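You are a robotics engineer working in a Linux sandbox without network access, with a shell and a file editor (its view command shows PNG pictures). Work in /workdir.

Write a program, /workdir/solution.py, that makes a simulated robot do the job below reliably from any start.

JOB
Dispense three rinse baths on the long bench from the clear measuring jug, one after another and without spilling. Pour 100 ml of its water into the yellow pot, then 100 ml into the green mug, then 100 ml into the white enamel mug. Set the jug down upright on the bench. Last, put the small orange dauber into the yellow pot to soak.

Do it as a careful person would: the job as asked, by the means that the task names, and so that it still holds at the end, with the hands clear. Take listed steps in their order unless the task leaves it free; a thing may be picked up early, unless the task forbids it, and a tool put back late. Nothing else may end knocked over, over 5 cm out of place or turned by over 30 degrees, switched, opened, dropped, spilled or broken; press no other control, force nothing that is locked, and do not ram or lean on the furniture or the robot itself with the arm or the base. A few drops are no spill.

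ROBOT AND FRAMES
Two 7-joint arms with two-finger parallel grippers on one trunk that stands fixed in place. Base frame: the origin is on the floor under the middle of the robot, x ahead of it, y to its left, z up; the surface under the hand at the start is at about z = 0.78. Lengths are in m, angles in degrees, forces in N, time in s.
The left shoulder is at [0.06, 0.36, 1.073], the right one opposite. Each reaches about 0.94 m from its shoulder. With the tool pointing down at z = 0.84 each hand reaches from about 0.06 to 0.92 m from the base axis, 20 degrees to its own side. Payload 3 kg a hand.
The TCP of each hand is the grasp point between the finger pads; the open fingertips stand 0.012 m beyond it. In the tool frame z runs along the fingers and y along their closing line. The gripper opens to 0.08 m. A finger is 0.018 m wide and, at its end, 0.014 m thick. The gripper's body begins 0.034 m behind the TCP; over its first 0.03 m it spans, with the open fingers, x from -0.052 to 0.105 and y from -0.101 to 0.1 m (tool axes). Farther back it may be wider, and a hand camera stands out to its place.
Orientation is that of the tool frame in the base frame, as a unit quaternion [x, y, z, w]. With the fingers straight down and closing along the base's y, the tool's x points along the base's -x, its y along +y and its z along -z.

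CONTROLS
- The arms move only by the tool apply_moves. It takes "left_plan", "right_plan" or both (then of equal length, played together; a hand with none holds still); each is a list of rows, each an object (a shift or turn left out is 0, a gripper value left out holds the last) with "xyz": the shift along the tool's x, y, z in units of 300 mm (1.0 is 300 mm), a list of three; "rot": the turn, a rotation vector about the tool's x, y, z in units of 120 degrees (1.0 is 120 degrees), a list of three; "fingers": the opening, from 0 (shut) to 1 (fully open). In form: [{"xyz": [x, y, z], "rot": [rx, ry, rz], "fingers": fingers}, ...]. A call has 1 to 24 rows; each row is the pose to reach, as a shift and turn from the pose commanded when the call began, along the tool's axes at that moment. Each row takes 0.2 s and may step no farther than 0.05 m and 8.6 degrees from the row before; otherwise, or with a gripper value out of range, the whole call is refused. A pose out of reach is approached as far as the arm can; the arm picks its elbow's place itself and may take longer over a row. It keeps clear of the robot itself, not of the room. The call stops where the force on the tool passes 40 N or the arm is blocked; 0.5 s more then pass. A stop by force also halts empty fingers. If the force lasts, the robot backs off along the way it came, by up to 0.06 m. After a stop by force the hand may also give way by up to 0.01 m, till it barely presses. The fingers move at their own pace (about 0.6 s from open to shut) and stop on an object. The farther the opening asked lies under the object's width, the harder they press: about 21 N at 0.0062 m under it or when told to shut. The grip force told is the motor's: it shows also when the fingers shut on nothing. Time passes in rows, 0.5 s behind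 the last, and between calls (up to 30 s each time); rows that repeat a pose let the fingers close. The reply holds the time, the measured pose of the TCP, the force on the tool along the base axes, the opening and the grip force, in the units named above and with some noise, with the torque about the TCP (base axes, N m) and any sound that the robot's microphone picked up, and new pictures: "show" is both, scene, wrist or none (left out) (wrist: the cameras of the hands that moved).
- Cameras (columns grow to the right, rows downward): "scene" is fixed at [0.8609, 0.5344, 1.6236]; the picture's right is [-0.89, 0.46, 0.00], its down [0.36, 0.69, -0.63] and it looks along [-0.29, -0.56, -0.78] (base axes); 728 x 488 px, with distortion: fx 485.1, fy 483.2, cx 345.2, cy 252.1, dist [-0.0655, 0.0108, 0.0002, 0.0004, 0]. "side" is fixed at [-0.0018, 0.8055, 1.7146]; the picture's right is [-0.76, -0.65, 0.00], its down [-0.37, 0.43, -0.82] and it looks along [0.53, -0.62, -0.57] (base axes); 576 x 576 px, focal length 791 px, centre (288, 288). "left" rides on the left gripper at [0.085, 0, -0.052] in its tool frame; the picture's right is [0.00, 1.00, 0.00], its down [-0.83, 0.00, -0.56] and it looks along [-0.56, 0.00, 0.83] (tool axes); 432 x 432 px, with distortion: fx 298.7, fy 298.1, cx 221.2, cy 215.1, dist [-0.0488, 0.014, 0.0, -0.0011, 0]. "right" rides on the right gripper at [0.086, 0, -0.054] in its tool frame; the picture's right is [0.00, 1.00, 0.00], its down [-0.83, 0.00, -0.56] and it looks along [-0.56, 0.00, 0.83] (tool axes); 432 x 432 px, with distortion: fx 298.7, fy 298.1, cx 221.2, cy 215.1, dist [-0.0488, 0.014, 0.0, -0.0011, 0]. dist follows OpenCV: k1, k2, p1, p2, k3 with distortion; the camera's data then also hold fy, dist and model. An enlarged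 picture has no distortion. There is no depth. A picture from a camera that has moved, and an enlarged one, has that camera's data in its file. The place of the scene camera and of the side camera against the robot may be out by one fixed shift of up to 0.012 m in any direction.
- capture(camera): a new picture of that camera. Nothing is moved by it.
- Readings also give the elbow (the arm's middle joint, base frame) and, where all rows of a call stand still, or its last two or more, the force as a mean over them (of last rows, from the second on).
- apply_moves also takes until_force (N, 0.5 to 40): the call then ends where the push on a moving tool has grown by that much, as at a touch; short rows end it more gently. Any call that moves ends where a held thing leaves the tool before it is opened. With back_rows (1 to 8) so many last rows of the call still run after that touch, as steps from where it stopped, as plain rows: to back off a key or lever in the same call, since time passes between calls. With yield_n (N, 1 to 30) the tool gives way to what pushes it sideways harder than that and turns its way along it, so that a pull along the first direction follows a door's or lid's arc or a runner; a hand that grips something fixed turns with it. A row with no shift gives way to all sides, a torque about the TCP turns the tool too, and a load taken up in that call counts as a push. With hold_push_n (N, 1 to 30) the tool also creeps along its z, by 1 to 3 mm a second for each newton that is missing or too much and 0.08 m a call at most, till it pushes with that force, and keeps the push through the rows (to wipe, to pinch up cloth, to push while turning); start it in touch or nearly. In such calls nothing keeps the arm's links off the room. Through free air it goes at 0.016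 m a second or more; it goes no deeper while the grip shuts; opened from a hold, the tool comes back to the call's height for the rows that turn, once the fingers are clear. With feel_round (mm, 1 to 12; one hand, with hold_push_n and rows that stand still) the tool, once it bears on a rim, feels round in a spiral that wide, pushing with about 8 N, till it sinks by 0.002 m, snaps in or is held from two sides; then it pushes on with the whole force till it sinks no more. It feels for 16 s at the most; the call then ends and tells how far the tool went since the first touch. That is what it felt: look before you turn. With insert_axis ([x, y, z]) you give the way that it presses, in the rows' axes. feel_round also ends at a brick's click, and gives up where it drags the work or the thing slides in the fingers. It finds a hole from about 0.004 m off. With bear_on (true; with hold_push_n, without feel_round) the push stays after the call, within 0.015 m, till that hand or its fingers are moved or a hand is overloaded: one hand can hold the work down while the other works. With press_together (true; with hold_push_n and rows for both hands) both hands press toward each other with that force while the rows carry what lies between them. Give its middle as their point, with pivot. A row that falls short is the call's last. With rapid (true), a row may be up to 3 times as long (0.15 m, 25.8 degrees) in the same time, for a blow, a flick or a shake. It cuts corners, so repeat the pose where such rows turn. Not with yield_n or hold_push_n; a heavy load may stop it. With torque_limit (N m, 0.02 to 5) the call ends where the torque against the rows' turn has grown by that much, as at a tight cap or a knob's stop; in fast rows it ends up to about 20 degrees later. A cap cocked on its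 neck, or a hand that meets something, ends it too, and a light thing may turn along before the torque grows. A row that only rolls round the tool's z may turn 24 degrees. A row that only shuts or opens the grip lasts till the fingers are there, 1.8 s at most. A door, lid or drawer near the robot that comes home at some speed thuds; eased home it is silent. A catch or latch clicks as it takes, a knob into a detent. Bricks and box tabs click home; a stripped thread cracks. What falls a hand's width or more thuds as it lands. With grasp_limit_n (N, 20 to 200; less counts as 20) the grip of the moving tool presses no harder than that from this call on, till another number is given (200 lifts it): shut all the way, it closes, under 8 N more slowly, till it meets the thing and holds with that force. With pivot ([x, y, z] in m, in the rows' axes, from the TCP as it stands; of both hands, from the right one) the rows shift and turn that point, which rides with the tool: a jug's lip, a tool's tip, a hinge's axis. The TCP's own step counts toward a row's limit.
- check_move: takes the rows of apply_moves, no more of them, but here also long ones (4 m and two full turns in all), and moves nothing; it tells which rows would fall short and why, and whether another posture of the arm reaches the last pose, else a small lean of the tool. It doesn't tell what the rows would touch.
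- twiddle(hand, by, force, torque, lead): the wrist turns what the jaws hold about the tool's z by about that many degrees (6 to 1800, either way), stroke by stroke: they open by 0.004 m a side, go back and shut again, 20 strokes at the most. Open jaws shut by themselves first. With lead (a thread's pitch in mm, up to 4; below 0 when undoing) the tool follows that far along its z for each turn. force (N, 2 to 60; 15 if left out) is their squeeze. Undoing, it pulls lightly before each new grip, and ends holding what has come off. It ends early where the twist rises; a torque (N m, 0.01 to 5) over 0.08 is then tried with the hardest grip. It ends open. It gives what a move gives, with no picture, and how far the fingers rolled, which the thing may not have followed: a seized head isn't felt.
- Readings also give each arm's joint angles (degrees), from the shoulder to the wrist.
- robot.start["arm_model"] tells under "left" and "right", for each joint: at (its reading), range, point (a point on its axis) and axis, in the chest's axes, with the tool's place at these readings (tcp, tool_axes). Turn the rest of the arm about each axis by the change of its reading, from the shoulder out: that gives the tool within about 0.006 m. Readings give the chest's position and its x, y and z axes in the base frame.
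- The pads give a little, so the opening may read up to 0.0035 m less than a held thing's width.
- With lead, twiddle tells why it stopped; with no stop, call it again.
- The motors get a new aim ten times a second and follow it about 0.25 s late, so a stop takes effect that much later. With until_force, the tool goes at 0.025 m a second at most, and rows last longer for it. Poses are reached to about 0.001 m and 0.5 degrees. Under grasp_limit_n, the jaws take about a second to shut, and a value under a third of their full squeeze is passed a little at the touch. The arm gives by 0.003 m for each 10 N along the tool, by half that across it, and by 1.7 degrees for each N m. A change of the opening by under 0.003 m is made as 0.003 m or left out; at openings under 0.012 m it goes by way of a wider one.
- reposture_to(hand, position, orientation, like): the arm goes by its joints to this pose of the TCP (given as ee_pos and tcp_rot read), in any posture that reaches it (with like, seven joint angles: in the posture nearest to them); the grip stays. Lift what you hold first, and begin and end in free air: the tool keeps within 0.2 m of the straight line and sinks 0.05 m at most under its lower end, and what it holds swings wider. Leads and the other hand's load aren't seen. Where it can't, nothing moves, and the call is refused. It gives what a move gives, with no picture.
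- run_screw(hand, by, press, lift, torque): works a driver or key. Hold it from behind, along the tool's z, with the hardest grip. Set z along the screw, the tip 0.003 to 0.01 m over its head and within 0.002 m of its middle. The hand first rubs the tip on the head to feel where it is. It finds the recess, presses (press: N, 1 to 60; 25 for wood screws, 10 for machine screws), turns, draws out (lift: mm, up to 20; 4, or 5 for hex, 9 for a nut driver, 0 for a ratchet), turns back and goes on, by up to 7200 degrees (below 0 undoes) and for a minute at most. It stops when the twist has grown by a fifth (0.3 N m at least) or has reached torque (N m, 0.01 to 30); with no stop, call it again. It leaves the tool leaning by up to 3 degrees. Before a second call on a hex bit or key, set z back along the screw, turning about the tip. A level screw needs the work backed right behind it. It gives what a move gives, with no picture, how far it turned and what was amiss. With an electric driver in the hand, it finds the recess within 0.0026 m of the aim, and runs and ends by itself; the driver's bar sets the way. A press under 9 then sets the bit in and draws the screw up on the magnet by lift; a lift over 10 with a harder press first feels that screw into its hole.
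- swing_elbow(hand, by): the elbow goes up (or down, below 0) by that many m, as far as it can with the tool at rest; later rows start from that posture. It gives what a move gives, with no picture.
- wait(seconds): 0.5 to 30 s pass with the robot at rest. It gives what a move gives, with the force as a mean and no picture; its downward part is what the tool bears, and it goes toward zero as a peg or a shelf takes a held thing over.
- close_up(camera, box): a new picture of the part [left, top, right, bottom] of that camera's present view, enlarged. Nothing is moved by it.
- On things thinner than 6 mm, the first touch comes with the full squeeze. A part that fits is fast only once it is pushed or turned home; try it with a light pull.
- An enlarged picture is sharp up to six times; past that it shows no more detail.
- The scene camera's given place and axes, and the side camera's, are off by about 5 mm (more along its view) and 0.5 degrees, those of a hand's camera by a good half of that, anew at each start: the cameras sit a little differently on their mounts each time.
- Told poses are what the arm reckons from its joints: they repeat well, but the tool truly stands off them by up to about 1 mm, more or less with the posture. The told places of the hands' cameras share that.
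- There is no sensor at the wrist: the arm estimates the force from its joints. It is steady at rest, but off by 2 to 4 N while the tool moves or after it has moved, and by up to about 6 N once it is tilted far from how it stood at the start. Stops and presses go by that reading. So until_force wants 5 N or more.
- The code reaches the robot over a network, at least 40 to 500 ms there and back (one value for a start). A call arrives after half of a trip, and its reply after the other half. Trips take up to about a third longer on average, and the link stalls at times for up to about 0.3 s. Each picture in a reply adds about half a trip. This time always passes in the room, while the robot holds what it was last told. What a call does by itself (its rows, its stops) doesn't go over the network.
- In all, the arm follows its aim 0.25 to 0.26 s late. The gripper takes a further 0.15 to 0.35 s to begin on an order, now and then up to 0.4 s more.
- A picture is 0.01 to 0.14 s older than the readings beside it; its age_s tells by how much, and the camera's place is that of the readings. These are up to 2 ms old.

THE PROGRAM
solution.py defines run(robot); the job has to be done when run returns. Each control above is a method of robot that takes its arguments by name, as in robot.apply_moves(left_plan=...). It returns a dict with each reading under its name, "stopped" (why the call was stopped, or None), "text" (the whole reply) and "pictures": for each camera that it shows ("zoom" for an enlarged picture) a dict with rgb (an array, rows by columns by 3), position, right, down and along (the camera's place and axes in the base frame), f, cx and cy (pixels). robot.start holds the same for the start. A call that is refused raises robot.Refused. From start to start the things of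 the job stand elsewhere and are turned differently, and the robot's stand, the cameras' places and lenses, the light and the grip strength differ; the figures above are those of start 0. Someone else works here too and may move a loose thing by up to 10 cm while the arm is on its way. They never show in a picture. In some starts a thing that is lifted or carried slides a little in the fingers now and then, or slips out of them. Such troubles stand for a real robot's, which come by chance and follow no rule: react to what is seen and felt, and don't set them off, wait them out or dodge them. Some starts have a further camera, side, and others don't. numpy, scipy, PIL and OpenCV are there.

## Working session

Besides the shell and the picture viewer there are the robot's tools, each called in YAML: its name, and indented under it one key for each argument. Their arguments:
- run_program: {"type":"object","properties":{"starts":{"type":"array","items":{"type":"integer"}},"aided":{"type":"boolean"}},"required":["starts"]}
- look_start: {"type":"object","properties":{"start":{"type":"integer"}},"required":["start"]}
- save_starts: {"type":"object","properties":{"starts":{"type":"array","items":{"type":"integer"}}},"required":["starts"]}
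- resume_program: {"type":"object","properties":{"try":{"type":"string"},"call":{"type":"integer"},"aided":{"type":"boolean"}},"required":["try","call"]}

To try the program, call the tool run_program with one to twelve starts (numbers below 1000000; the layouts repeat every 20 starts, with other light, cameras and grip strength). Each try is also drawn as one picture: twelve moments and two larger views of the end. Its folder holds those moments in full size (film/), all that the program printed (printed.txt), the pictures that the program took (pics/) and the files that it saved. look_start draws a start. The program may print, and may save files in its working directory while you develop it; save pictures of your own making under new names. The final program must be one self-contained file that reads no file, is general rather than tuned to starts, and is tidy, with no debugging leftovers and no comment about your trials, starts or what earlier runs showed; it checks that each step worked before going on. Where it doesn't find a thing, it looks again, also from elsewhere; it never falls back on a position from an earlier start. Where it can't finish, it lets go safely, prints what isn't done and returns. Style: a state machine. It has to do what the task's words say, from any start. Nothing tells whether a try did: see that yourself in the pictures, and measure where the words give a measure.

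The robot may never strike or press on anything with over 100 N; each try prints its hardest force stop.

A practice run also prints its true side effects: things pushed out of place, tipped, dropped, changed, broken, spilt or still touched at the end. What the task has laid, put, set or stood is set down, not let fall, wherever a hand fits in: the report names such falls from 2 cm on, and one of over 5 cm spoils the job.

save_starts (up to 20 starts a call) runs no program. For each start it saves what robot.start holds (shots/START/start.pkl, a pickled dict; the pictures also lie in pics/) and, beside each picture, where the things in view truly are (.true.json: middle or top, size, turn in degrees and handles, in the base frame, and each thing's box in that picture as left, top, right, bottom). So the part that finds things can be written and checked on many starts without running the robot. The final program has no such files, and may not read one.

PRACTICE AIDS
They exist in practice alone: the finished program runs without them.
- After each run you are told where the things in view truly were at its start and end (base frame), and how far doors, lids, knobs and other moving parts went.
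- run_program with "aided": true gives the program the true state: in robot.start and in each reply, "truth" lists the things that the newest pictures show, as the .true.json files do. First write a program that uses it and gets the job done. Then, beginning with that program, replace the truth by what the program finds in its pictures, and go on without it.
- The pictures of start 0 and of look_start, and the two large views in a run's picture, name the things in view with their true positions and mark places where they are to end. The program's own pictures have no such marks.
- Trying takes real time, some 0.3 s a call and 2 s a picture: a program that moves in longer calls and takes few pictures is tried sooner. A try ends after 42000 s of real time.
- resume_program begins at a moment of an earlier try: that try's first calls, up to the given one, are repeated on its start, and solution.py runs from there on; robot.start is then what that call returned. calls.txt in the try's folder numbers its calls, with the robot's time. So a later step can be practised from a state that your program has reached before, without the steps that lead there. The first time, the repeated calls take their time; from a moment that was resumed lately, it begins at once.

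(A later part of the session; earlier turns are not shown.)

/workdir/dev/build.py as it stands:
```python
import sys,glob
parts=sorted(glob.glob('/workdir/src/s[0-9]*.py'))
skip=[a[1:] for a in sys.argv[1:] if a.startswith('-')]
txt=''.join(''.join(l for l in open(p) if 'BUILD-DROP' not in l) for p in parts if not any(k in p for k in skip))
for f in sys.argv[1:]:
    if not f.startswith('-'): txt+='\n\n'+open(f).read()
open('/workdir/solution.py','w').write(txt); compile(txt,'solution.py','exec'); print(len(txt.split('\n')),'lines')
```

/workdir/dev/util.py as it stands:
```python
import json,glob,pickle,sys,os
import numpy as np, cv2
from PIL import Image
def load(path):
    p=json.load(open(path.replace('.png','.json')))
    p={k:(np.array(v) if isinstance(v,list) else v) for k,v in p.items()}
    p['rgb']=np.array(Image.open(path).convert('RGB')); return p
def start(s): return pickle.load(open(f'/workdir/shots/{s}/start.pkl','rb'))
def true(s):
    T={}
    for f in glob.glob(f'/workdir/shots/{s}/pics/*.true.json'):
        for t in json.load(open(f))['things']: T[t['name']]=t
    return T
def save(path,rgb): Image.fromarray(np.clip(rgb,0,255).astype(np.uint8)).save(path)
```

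```bash
cd /workdir; cat src/s1_geometry.py src/s2_shapes.py src/s7_eyes.py; cat dev/t_dbg.py
```

```text
"""Pour three 100 ml rinse baths from the measuring jug, set the jug down and soak the dauber.

The things are found by fitting their outlines to the camera pictures. The jug is held by its wall,
beside the handle. A dose is set by how far the jug is tipped, and checked by its water level.
Lengths are in m, volumes in ml and angles in degrees; poses are 4 x 4 matrices in the base frame.
"""
import contextlib
import copy
import itertools
from dataclasses import dataclass
from enum import Enum, auto

import cv2
import numpy as np
from scipy.ndimage import gaussian_filter1d, maximum_filter
from scipy.optimize import brentq
from scipy.spatial.transform import Rotation

BENCH_Z = 0.78
BENCH_DEPTH = 0.60
SIDES = {'left': 1, 'right': -1}
UP = np.array([0.0, 0.0, 1.0])


class Failure(Exception):
    """The job cannot go on."""


# ---------------------------------------------------------------- geometry

def shift(x=0.0, y=0.0, z=0.0):
    pose = np.eye(4)
    pose[:3, 3] = x, y, z
    return pose


def turn(x=0.0, y=0.0, z=0.0):
    """The turn by a rotation vector."""
    pose = np.eye(4)
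    pose[:3, :3] = Rotation.from_rotvec([x, y, z], degrees=True).as_matrix()
    return pose


def nudge(six):
    """A shift (the first three numbers) and a turn (the last three) as one pose."""
    return shift(*six[:3]) @ turn(*six[3:6])


def framed(origin, x, y, z):
    pose = shift(*origin)
    pose[:3, :3] = Rotation.from_matrix(np.stack([x, y, z], 1)).as_matrix()
    return pose


def inverse(pose):
    return np.linalg.inv(pose)


def carried(pose, points):
    """Points given in the frame of a pose (or of a stack of poses), in the outer frame."""
    return points @ np.swapaxes(pose[..., :3, :3], -1, -2) + pose[..., None, :3, 3]


def rotation_vector(pose):
    return Rotation.from_matrix(pose[..., :3, :3]).as_rotvec(degrees=True)


def heading(pose):
    """The compass direction of a pose's x axis."""
    return np.degrees(np.arctan2(pose[..., 1, 0], pose[..., 0, 0]))


def tilt(pose):
    """The angle between a pose's z axis and the vertical."""
    return np.degrees(np.arccos(np.clip(pose[..., 2, 2], -1, 1)))


def wrapped(angle):
    return (angle + 180) % 360 - 180


def apart(pose, other):
    return np.linalg.norm(pose[..., :3, 3] - other[..., :3, 3], axis=-1)


def unit(vector):
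    return vector / np.linalg.norm(vector, axis=-1, keepdims=True)


def ring(radius, height, angles):
    """Points round the z axis; the arguments broadcast."""
    angles = np.radians(angles)
    return np.stack(np.broadcast_arrays(radius * np.cos(angles), radius * np.sin(angles), height), -1).reshape(-1, 3)


def lattice(xs, ys, zs):
    return np.array(list(itertools.product(xs, ys, zs)), float)


def standing(x, y, yaw=0.0, height=0.0):
    """The pose of an upright thing, that high over the bench."""
    return shift(x, y, BENCH_Z + height) @ turn(z=yaw)


FINGERS_DOWN = turn(y=180)
from s1_geometry import *  # BUILD-DROP


# ---------------------------------------------------------------- the things and the hand

@dataclass(frozen=True)
class Cup:
    name: str
    height: float
    rim: float          # outer radius at the top
    mouth: float        # inner radius at the top
    foot: float         # outer radius at the bench
    seam: tuple         # radius and height of the line round the top where its shade changes
    handle: float       # how far the handle stands out from the axis

    def __str__(self):
        return self.name


POT = Cup('yellow pot', 0.100, 0.0380, 0.0350, 0.0334, (0.0365, 0.1000), 0.0)
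MUG = Cup('green mug', 0.095, 0.0399, 0.0365, 0.0380, (0.0384, 0.0944), 0.080)
ENAMEL = Cup('enamel mug', 0.080, 0.0450, 0.0400, 0.0408, (0.0416, 0.0765), 0.076)
CUPS = (POT, MUG, ENAMEL)
JUG, DAUBER = 'jug', 'dauber'
THINGS = (*CUPS, JUG, DAUBER)

# The jug's frame lies in the middle of its bottom, with x toward the spout.
JUG_HEIGHT, JUG_FLOOR, JUG_RIM = 0.1446, 0.0044, 0.0587
SPOUT_OUT, SPOUT_WIDTH, SPOUT_FOOT = 0.0116, 12.3, 0.115
HANDLE_BAR = np.linspace([-0.0938, 0, 0.04], [-0.096, 0, 0.112], 12)
HANDLE_TOP = np.linspace([-0.064, 0, 0.1342], [-0.082, 0, 0.1345], 8)
LIP = np.array([JUG_RIM + SPOUT_OUT, 0.0, JUG_HEIGHT])


def jug_outer(height):
    return 0.04995 + 0.0663 * height


def jug_inner(height):
    return 0.0481 + 0.0637 * height


def spout(height, angles):
    """How far the spout bulges from the wall."""
    rise = np.clip((height - SPOUT_FOOT) / (JUG_HEIGHT - SPOUT_FOOT), 0, 1)
    return SPOUT_OUT * rise * np.exp(-0.5 * (wrapped(angles) / SPOUT_WIDTH) ** 2)


def jug_hull():
    """Points on the outside of the jug, closest along the side that it pours from."""
    def wall(heights, angles):
        return ring(jug_outer(heights[:, None]) + spout(heights[:, None], angles), heights[:, None], angles)
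    return np.vstack([wall(np.linspace(0, JUG_HEIGHT, 5), np.arange(20, 341, 20)),
                      wall(np.linspace(0, JUG_HEIGHT, 19), np.zeros(1)),
                      ring(0.022, 0.0, np.arange(0, 360, 60)),
                      lattice([-0.101], [-0.01, 0.01], [0.022, 0.08, 0.135])])


JUG_HULL = jug_hull()
JUG_BELLY = JUG_HULL[(JUG_HULL[:, 2] < 0.08) & (JUG_HULL[:, 0] > -0.07)]
JUG_SLICES = np.linspace(JUG_FLOOR, JUG_HEIGHT, 1403)


def volume_below(level):
    """The water in the upright jug when it stands that high."""
    low, high = jug_inner(JUG_FLOOR), jug_inner(level)
    return 1e6 * np.pi * (level - JUG_FLOOR) * (low * low + low * high + high * high) / 3


def level_of(volume):
    return np.interp(volume, volume_below(JUG_SLICES), JUG_SLICES)


def volume_at_brim(tilts):
    """The water that just runs over at each tilt: at the lip or, tipped far, at the root of the spout."""
    cos, sin = np.cos(np.radians(tilts))[:, None], np.sin(np.radians(tilts))[:, None]
    crest = np.maximum(*((height * cos - (jug_inner(height) + out) * sin) for height, out in CRESTS))
    radii = jug_inner(JUG_SLICES)
    wet = np.arccos(np.clip((JUG_SLICES * cos - crest) / sin / radii, -1, 1))
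    return 1e6 * (radii ** 2 * (wet - np.sin(wet) * np.cos(wet))).mean(1) * (JUG_HEIGHT - JUG_FLOOR)


CRESTS = (JUG_HEIGHT, 0.0099), (0.124, 0.0)      # height, and how far out from the wall
BRIM_TILTS = np.arange(86, 5, -0.5)
BRIM_VOLUMES = volume_at_brim(BRIM_TILTS)


def brim_tilt(volume):
    return np.interp(volume, BRIM_VOLUMES, BRIM_TILTS)


# The dauber's frame lies in the middle of its foot; the profile gives radius and height.
DAUBER_PROFILE = np.array([[0.0105, 0.0], [0.0115, 0.007], [0.009, 0.018], [0.0105, 0.046], [0.0075, 0.053]])
DAUBER_HULL = ring(DAUBER_PROFILE[:, :1], DAUBER_PROFILE[:, 1:], np.arange(0, 360, 30))

MAX_OPENING = 0.08
CAMERA = framed([0.0862, 0, -0.0535], [0, 1, 0], [-0.8266, 0, -0.5628], [-0.5628, 0, 0.8266])


def hand_hull(opening=MAX_OPENING):
    """Points on the outside of the fingers, the palm and what is mounted on it, in the tool frame."""
    depths = np.arange(0.012, -0.033, -0.002)
    backs = opening / 2 + np.interp(-depths, [0.005, 0.02], [0.0132, 0.024])
    fingers = [[x, sign * y, z] for y, z in zip(backs, depths) for sign in (1, -1) for x in (-0.009, 0.009)]
    across, narrow = np.linspace(-0.1, 0.1, 11), np.linspace(-0.022, 0.022, 3)
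    palm = [lattice([-x, x], across, [z]) for x, z in ((0.015, -0.033), (0.029, -0.047), (0.032, -0.09))]
    mounted = [lattice([x], narrow, [z]) for x, z in ((-0.053, -0.042), (-0.053, -0.083), (-0.04, -0.042),
                                                      (0.069, -0.058), (0.088, -0.044), (0.113, -0.072))]
    return np.vstack([fingers, *palm, *mounted])


HAND_HULL = hand_hull()


# ---------------------------------------------------------------- what must not be touched

class Room:
    """The furniture as boxes, and the things that stand on the bench as upright cylinders."""

    def __init__(self, bench_edge):
        self.edge = bench_edge
        self.middle = bench_edge + 0.2
        self.things = {}
        wall = bench_edge + BENCH_DEPTH
        self.boxes = np.array([
            [[wall - 0.03, -2, 0], [3, 2, 3]],                        # the wall and what hangs on it
            [[bench_edge + 0.17, 0.44, 0], [3, 2, 1.02]],             # the case on the left
            [[bench_edge + 0.26, 0.46, 0], [3, 2, 3]],                # the screen on that case
            [[bench_edge, -2, 0], [3, -0.31, BENCH_Z + 0.04]],        # the tray on the right
            [[bench_edge + 0.2, -2, 0], [3, -0.37, BENCH_Z + 0.06]],  # the boards on that tray
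            [[bench_edge + 0.41, -2, 0], [3, -0.3, BENCH_Z + 0.08]],  # the rail along its back
            [[-1, -2, 0], [0.18, 2, 1.0]]])                           # the robot's own mount

    def cylinders(self, without=()):
        """x, y, radius and top of each."""
        rows = []
        for thing, pose in self.things.items():
            if thing in without:
                continue
            if thing == JUG:
                parts = [(0, 0, 0.06, JUG_HEIGHT), (0.055, 0, 0.017, JUG_HEIGHT), (-0.083, 0, 0.021, JUG_HEIGHT)]
            elif thing == DAUBER:
                parts = [(0, z, 0.013, 0.012 + 0.042 * pose[2, 2] + pose[2, 3] - BENCH_Z) for z in (0.01, 0.043)]
            else:
                parts = [(0, 0, thing.rim, thing.height)]
                parts += [(x, 0, 0.012, thing.height - 0.004) for x in np.arange(thing.handle - 0.012, 0.04, -0.015)]
            rows += [(*(pose @ [x, 0, z, 1])[:2], radius, BENCH_Z + top) for x, z, radius, top in parts]
        return rows

    def gap(self, points, without=()):
        """How far each point stays from the furniture and the things (the bench top aside)."""
        x, y, z = np.moveaxis(points.astype(np.float32), -1, 0)
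        gap = np.full(x.shape, np.inf, np.float32)
        for low, high in self.boxes.tolist():
            outside = [np.maximum(a - value, value - b) for value, a, b in zip((x, y, z), low, high)]
            gap = np.minimum(gap, np.maximum(np.maximum(outside[0], outside[1]), outside[2]))
        for cx, cy, radius, top in self.cylinders(without):
            gap = np.minimum(gap, np.maximum(np.hypot(x - cx, y - cy) - radius, z - top))
        return gap

    def lift(self, points, margin):
        """How far each set of the jug's points has to rise to clear the bench and the other things."""
        x, y, z = np.moveaxis(points, -1, 0)
        floor = np.full(z.shape, BENCH_Z + 0.01)
        for cx, cy, radius, top in self.cylinders(without=(JUG,)):
            floor = np.where(np.hypot(x - cx, y - cy) < radius + margin, np.maximum(floor, top), floor)
        return (floor + margin - z).max(-1)
from s4_find import *  # BUILD-DROP


# ---------------------------------------------------------------- looking

def looking(eye, target, downward):
    """The tool pose that puts the hand's camera at the eye, aimed at the target."""
    along = unit(np.subtract(target, eye))
    down = unit(downward - along * (along @ downward))
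    return framed(eye, np.cross(down, along), down, along) @ inverse(CAMERA)


class Eyes:
    """The two hand cameras. What they show of the things is kept in the room."""

    def __init__(self, robot, room, arms):
        self.robot, self.room, self.arms = robot, room, arms
        self.mounts = {side: calibrate(robot.start['pictures'][side], arm.measured) for side, arm in arms.items()}
        self.calibrated = False

    def past_arms(self, picture, side):
        view = View(picture, self.mounts[side], side)
        for arm in self.arms.values():
            view.blank_out(arm.solids())
        return view

    def view(self, side):
        return self.past_arms(self.robot.capture(camera=side)['pictures'][side], side)

    def enlarged(self, view, points):
        """A close-up of the part of a present view that holds the points."""
        pixels = np.clip(view.pixels(points), 0, view.size)
        half = min(np.ptp(pixels, axis=0).max() / 2 + 10, view.size.min() / 2)
        middle = np.clip((pixels.min(0) + pixels.max(0)) / 2, half, view.size - half)
        box = np.concatenate([middle - half, middle + half]).round().astype(int).tolist()
        return self.past_arms(self.robot.close_up(camera=view.camera, box=box)['pictures']['zoom'], view.camera)

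    def swivel(self, views):
        """Finish the cameras' calibration from views of the things as they now stand."""
        views = views + [View(self.robot.start['pictures'][side], self.mounts[side], side) for side in SIDES]
        for side, swivel in fit_swivels(views, self.room.things).items():
            self.mounts[side] = self.mounts[side] @ swivel
            for view in views:
                if view.camera == side:
                    view.pose = view.told @ self.mounts[side]
        self.calibrated = True

    def sight_round(self, thing, views, known):
        """A cup's or the jug's pose, near the known one or else anywhere, and the views that show it."""
        x, y, scores = find_rim(views, thing, self.room, known, MOVED_AT_MOST)
        needed, yaw = 0.48, None
        if known is not None:
            *place, near = find_rim(views, thing, self.room, known, 0.012)
            rim = carried(known, ring(*rim_of(thing), np.arange(0, 360, 10)))
            if near.max() > max(0.3, scores.max() - 0.2):
                (x, y), scores, needed, yaw = place, near, 0.3, heading(known)
            elif max(view.shows(view.pixels(rim)).mean() for view in views) < 0.7:
                needed = 0.65       # its old place is hidden, so it may well be there still
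        if scores.max() < needed:
            return None, []
        if yaw is None:
            yaw = 0 if thing == POT else find_yaw(views, thing, x, y, known)
        views = [view for view, score in zip(views, scores) if score > 0.3]
        return fit_standing(views, thing, standing(x, y, yaw))[0], views

    def sight_dauber(self, views, known):
        pose, scores = find_dauber(views, self.room, known)
        if scores.max() < 0.72:
            return None, []
        return pose, [view for view, score in zip(views, scores) if score > 0.6]

    def locate(self, thing, views, afresh=False):
        """Bring a thing's pose up to date; tells whether the views show it."""
        known = None if afresh else self.room.things.get(thing)
        pose, views = self.sight_dauber(views, known) if thing == DAUBER else self.sight_round(thing, views, known)
        if pose is None:
            return False
        distance = min(apart(view.pose, pose) for view in views)
        if known is None or distance < 0.35 or apart(pose, known) > (0.04 if thing == DAUBER else 0.018) * distance:
            self.room.things[thing] = pose
        return True
from t_plan import *
np.set_printoptions(suppress=True,linewidth=200,precision=3)
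def fakegrasp(self,arm,thing,grip,long_way):
    if self.arm not in (None,arm): self.park(self.arm)
    self.arm=arm; g=self.room.things[thing]@grip; arm.glide(shift(z=HOVER)@g,long_way); arm.glide(g); arm.glide(shift(z=CARRY)@g); self.held,self.grip=thing,grip; arm.opening=0.02
    log.append(f'{arm.side[0]}:{thing}'+('%.0f'%np.degrees(np.arctan2(grip[1,3],grip[0,3])) if thing==JUG else '')+(f'[lean{180-tilt(g):.0f} z{grip[2,3]:.3f} gap{self.room.gap(carried(g,DAUBER_HAND["hull"]),(DAUBER,)).min():.3f}]' if thing==DAUBER else ''))
Job.grasp=fakegrasp
Job.look=lambda self:THINGS; Job.follow_slide=lambda self:True
def play(self,poses,*a,**k): b=self.after(np.asarray(poses)); self.pose,self.joints=b.pose,b.joints; self.measured=self.pose
Arm.play=play; Arm.rest=lambda s,t:None
def gauge(self):
    g,c=gauging_poses(self.room,self.grip,self.other(self.arm).pose); ok=self.travel(self.arm,g,c,**laden(self.grip))
    k=np.abs(g-self.arm.pose).sum((1,2)).argmin(); log.append('g%.1f/%.1f'%(c[k],c.min()) if ok else 'NOGAUGE')
    self.volume=self.volume or 400
    if self.tipped is not None: self.volume-=100; self.due.pop(0); self.tipped=None; pass
    return State.POUR if self.due else State.SET_DOWN
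Job.gauge=gauge; Job.check=lambda s:State.DONE
lg=Job.let_go
def let_go(self,o):
    log.append('down(%.2f %.2f %d)'%(*self.room.things[JUG][:2,3],heading(self.room.things[JUG])) if self.held==JUG else 'drop %.3f'%(carried(self.arm.pose@inverse(self.grip),DAUBER_HULL)[:,2].min()-0.787)); lg(self,o)
Job.let_go=let_go
SS=[int(a) for a in __import__("os").environ.get("SS","").split()] or range(20)
rng=np.random.default_rng(int(sys.argv[1]) if len(sys.argv)>1 else 0)
for s in SS:
    job=mkjob(s); log=[]; state=State.TAKE_JUG; t=time.process_time()
    if len(sys.argv)>1:
        while True:
            th=THINGS[rng.integers(5)]; a=rng.uniform(0,360); P=shift(*ring(rng.uniform(0.05,0.1),0,a)[0])@job.room.things[th]@turn(z=rng.uniform(-30,30))
            if job.room.gap(P[None,:3,3]+[0,0,0.01],(th,))[0]>{JUG:0.1,DAUBER:0.025}.get(th,0.06) and P[0,3]>job.room.edge+0.04: break
        job.room.things[th]=P; log.append(f'moved {th} {P[:2,3]}')
    try:
        for k in range(25):
            if state is State.DONE: break
            state=getattr(job,state.name.lower())()
    except Failure as f: log.append(f'FAIL {f}')
    print(s,' '.join(log)[:260],'t%.0f'%(time.process_time()-t))
```

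```bash
cd /workdir; python3 dev/build.py; awk 'length>120' solution.py; diff solution.py dev/final_v2.py | head -120; cd dev; (SS="0 1 2 3 4 5 6 7 8 9" python3 t_dbg.py > /tmp/a.txt 2>&1 &); SS="13 10 11 12 14 15 16 17 18 19" timeout 550 python3 t_dbg.py; sleep 5; cat /tmp/a.txt
```

```text
1571 lines
234,235c234,235
<             [[bench_edge + 0.2, -2, 0], [3, -0.37, BENCH_Z + 0.06]],  # the boards on that tray
<             [[bench_edge + 0.41, -2, 0], [3, -0.3, BENCH_Z + 0.08]],  # the rail along its back
---
>             [[wall - 0.32, -2, 0], [3, -0.37, BENCH_Z + 0.06]],       # the boards on that tray
>             [[wall - 0.085, -2, 0], [3, -0.3, BENCH_Z + 0.08]],       # the rail along its back
1247,1255c1247,1251
<         try:
<             arm.glide(shift(z=CARRY if thing == JUG else HOVER) @ goal, step=0.012)
<             self.check_hold()
<             if thing == JUG and not self.follow_slide():
<                 raise Stopped('the jug slid in the fingers')
<         except Stopped:
<             if self.holds():
<                 self.put_down()
<             raise
---
>         arm.glide(shift(z=CARRY if thing == JUG else HOVER) @ goal, step=0.012)
>         self.check_hold()
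>         if thing == JUG and not self.follow_slide():
>             self.put_down()
>             raise Stopped('the jug slid in the fingers')
1285c1281
<         """Show the jug to the other hand, to learn how it hangs. Gives whether it showed, and its water or None.
---
>         """Show the jug to the other hand, to learn how it hangs in the fingers; gives its water, or None.
1289c1285
<         arm, readings, shown = self.arm, [], False
---
>         arm, readings = self.arm, []
1296,1297c1292
<             if grip is not None:
<                 self.grip, shown = grip, True
---
>             self.grip = self.grip if grip is None else grip
1302c1297
<                     return True, np.mean(alike)
---
>                     return np.mean(alike)
1304c1299
<         return shown, None
---
>         return None
1378,1379c1373,1374
<         shown, volume = self.measure_jug(reckoned)
<         self.unread = volume is None and not (self.unread and shown)
---
>         volume = self.measure_jug(reckoned)
>         self.unread = volume is None and not self.unread
1459c1454
<         if arm.measured[2, 3] > goal[2, 3] + 0.045:
---
>         if arm.measured[2, 3] > goal[2, 3] + 0.03:
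1528,1529d1522
<         if self.held:
<             arm.set_fingers(0)      # a stop by force halts empty fingers, which would pass for a hold
13 l:jug-120 down(0.54 -0.18 -29) r:jug156 g3.1/2.7 g3.1/2.7 g3.1/2.7 g3.1/2.7 down(0.72 0.12 89) r:dauber[lean17 z0.051 gap0.024] drop 0.027 t9
10 l:jug156 g4.7/3.8 g4.7/3.8 g4.7/3.8 g4.7/3.8 down(0.76 0.12 -29) l:dauber[lean0 z0.051 gap0.004] drop 0.027 t6
11 r:jug-60 down(0.60 -0.06 0) r:jug156 g3.3/3.3 g3.3/3.3 g3.3/3.3 g3.3/3.3 down(0.75 0.06 29) r:dauber[lean0 z0.051 gap0.035] drop 0.027 t9
12 l:jug-90 down(0.66 0.00 0) r:jug156 g5.7/3.6 g5.7/3.6 g5.7/3.6 g5.7/3.6 down(0.61 0.03 29) r:dauber[lean17 z0.051 gap0.023] drop 0.027 t9
14 l:jug-156 g4.9/4.4 g4.9/4.4 g4.9/4.4 g4.9/4.4 down(0.78 0.12 -59) r:dauber[lean0 z0.051 gap0.044] drop 0.027 t7
15 l:jug-156 g3.2/3.2 g3.2/3.2 g3.2/3.2 g3.2/3.2 down(0.78 0.12 0) r:dauber[lean8 z0.051 gap0.055] drop 0.027 t7
16 l:jug-60 down(0.55 0.03 0) r:jug156 g5.2/3.4 g5.2/3.4 g5.2/3.4 g5.2/3.4 down(0.55 0.03 0) r:dauber[lean8 z0.051 gap0.011] drop 0.027 t12
17 l:jug156 g4.5/3.2 g4.5/3.2 g4.5/3.2 g4.5/3.2 down(0.73 0.12 -29) r:dauber[lean0 z0.051 gap0.029] drop 0.027 t7
18 l:jug156 g4.1/3.5 g4.1/3.5 g4.1/3.5 g4.1/3.5 down(0.72 0.06 0) r:dauber[lean8 z0.055 gap0.003] drop 0.023 t7
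19 l:jug-156 g4.2/3.5 g4.3/3.5 g4.2/3.5 g4.2/3.5 down(0.70 0.12 0) r:dauber[lean0 z0.051 gap0.048] drop 0.027 t8
0 l:jug156 g3.8/3.6 g3.8/3.6 g3.8/3.6 g3.8/3.6 down(0.77 0.06 0) r:dauber[lean17 z0.051 gap0.019] drop 0.027 t7
1 l:jug-156 g4.8/4.8 g4.8/4.8 g4.8/4.8 g4.8/4.8 down(0.68 0.06 -150) l:dauber[lean17 z0.051 gap0.021] drop 0.027 t5
2 r:jug60 down(0.65 -0.03 -29) r:jug156 g5.0/3.4 g5.0/3.4 g5.0/3.4 g5.0/3.4 down(0.78 -0.12 29) r:dauber[lean0 z0.051 gap0.041] drop 0.027 t8
3 l:jug-156 g4.3/3.1 g4.3/3.1 g4.3/3.1 g4.3/3.1 down(0.50 0.06 -180) l:dauber[lean8 z0.051 gap0.019] drop 0.027 t7
4 r:jug60 down(0.64 -0.03 0) l:jug-156 g4.4/3.7 g4.4/3.7 g4.4/3.7 g4.4/3.7 down(0.77 0.00 -29) r:dauber[lean17 z0.051 gap0.019] drop 0.027 t13
5 l:jug156 g2.8/2.8 g2.8/2.8 g2.8/2.8 g2.8/2.8 down(0.58 0.12 -59) l:dauber[lean0 z0.051 gap0.051] drop 0.027 t12
6 l:jug-156 g4.0/3.6 g4.0/3.6 g4.0/3.6 g4.0/3.6 down(0.77 0.12 0) r:dauber[lean0 z0.051 gap0.025] drop 0.027 t8
7 r:jug156 g3.7/3.4 g3.7/3.4 g3.7/3.4 g3.7/3.4 down(0.78 0.03 59) l:dauber[lean8 z0.051 gap0.012] drop 0.027 t8
8 l:jug-156 g3.8/3.8 g3.8/3.8 g3.8/3.8 g3.8/3.8 down(0.55 0.06 -180) r:dauber[lean0 z0.051 gap0.037] drop 0.027 t5
9 l:jug-60 down(0.62 0.06 0) r:jug156 g3.5/3.4 g3.5/3.4 g3.5/3.4 g3.5/3.4 down(0.70 0.09 29) r:dauber[lean17 z0.051 gap0.027] drop 0.027 t6
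```

```bash
cd /workdir; cp solution.py dev/final_v3.py; ls runs | tail -20; for s in 110 114 111; do d=$(ls -d runs/*027*$s* 2>/dev/null | head -1); echo $d; cat $d/printed.txt; done; cat dev/replay.py | head -50
```

```text
023_start70
023_start71
024_start12
024_start14
024_start3
024_start7
025_start100
025_start101
025_start108
025_start109
025_start113
025_start116
027_start102
027_start110
027_start111
027_start112
027_start114
027_start118
027_start119
027_start133
runs/027_start110
TAKE_JUG: the jug slid in the fingers
yellow pot: 111 ml
green mug: 102 ml
enamel mug: 100 ml
runs/027_start114
yellow pot: 95 ml
green mug: 98 ml
enamel mug: 109 ml
runs/027_start111
yellow pot: 102 ml
green mug: 100 ml
enamel mug: 99 ml
"""Replay an unaided try offline: kinematic arms, recorded pictures. Writes dev/rp_<start>.pkl with the fit_carried inputs."""
import sys,glob,os,pickle,importlib.util,numpy as np
from util import load
d='/workdir/runs/'+sys.argv[1]; s=int(d.split('start')[-1])
spec=importlib.util.spec_from_file_location('sol',d+'/solution.py'); S=importlib.util.module_from_spec(spec); sys.modules['sol']=S; spec.loader.exec_module(S)
R=S.Rotation; files=[f for f in sorted(glob.glob(d+'/pics/*.png')) if not os.path.basename(f).startswith('000')]
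calls=[l.split()[3] for l in open(d+'/calls.txt') if l[0].isdigit()]
class Off(BaseException): pass
class Fake:
    class Refused(Exception): pass
    def __init__(f):
        f.start=pickle.load(open(f'/workdir/shots/{s}/start.pkl','rb')); f.k=0; f.n=0; f.st={k:v for k,v in f.start.items() if k.startswith(('left_','right_'))}
    def rep(f,name,**k):
        f.n+=1
        return dict(f.st,stopped=None,text='',**k)
    def pic(f,kind):
        if f.k>=len(files) or not files[f.k].endswith(kind+'.png'): print('diverged at',f.k<len(files) and files[f.k][-13:],kind); raise Off
        f.k+=1; f.file=files[f.k-1]; return {kind:load(f.file)}
    def capture(f,camera):
        p=f.pic(camera); arm=JOB.arms[camera]; e=np.linalg.norm((arm.pose@S.CAMERA)[:3,3]-p[camera]['position'])
        if e>0.012: print('  camera off %.0f mm at'%(1000*e),f.file[-13:])
        return f.rep('capture',pictures=p)
    def close_up(f,camera,box): f.box=box; return f.rep('close_up',pictures=f.pic('zoom'))
    def wait(f,seconds): return f.rep('wait')
    def check_move(f,**k): return f.rep('check_move')
    def apply_moves(f,**k):
        side='left' if 'left_plan' in k else 'right'; arm=JOB.arms[side]; rows=k[side+'_plan']
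        path=np.stack([arm.pose@S.shift(*np.array(r['xyz'])*0.3)@S.turn(*np.array(r['rot'])*120) for r in rows]); b=arm.after(path)
        f.st[side+'_ee_pos']=path[-1][:3,3]; f.st[side+'_tcp_rot']=R.from_matrix(path[-1][:3,:3]).as_quat(); f.st[side+'_joint angles']=b.joints
        if 'fingers' in rows[-1]: f.st[side+'_opening']=rows[-1]['fingers']*0.08 or (0.02 if JOB.jug_down else 0.0045)
        return f.rep('apply_moves')
_init=S.Job.__init__
def init(self,r):
    global JOB; JOB=self; _init(self,r)
S.Job.__init__=init
for st in S.State:
    if st.name!='DONE':
        def g(self,f=getattr(S.Job,st.name.lower()),n=st.name.lower()):
            global STATE; STATE=n; return f(self)
        setattr(S.Job,st.name.lower(),g)
OUT=[]; _fit=S.fit_carried
def fit(view,tool,fresh,levels=None):
    r=_fit(view,tool,fresh,levels); t=''
    if r[0] is not None: P=S.shift(*fresh[:3,3]); T=S.inverse(P)@fresh@S.inverse(r[0])@P; t=f'slide {1000*(r[0]-fresh)[2,3]:.0f} rot {S.rotation_vector(T).round(1)}'
    print(F.file[-12:-9],STATE,r[1] and round(r[1],1),t,flush=True)
    OUT.append(dict(file=F.file,state=STATE,mount=JOB.eyes.mounts[view.camera],clear=view.clear,tool=tool,fresh=fresh,grip=JOB.grip,levels=levels,out=r,mounts=dict(JOB.eyes.mounts),side=JOB.arm.side)); return r
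S.fit_carried=fit
OWN=[]; _look=S.Job.look
def look(self):
    r=_look(self)
```

```bash
cd /workdir/dev; (timeout 500 python3 replay.py 027_start110 > /tmp/r110.txt 2>&1 &); timeout 500 python3 replay.py 027_start114 2>&1 | tail -30; sleep 10; echo; tail -30 /tmp/r110.txt
```

```text
041 take_jug None slide 0 rot [0.1 0.8 1.6]
047 gauge 435.1 slide 0 rot [-0.6  0.8  3.7]
053 gauge 430.8 slide 2 rot [-0.3  0.5  1.1]
063 pour None slide 0 rot [-0.2  1.4  1.7]
079 gauge 346.2 slide 5 rot [-1.2  0.6  3.1]
089 pour None slide 8 rot [-1.2  0.2  2. ]
105 gauge 341.2 slide 8 rot [-0.9  0.6  3.6]
114 pour None slide 12 rot [-0.3  0.7  2.1]
  camera off 371 mm at /118_left.png
diverged at 128_right.png left

043 take_jug None slide 29 rot [1.3 1.3 0.5]
TAKE_JUG: the jug slid in the fingers
096 take_jug None slide -1 rot [0.1 1.  1. ]
105 gauge 424.1 slide -2 rot [-0.8  0.4  3. ]
111 gauge 420.3 slide -3 rot [-0.8 -0.1  4.7]
120 pour None slide -1 rot [-0.1  0.7  8. ]
135 gauge None 
diverged at /140_left.png right
```

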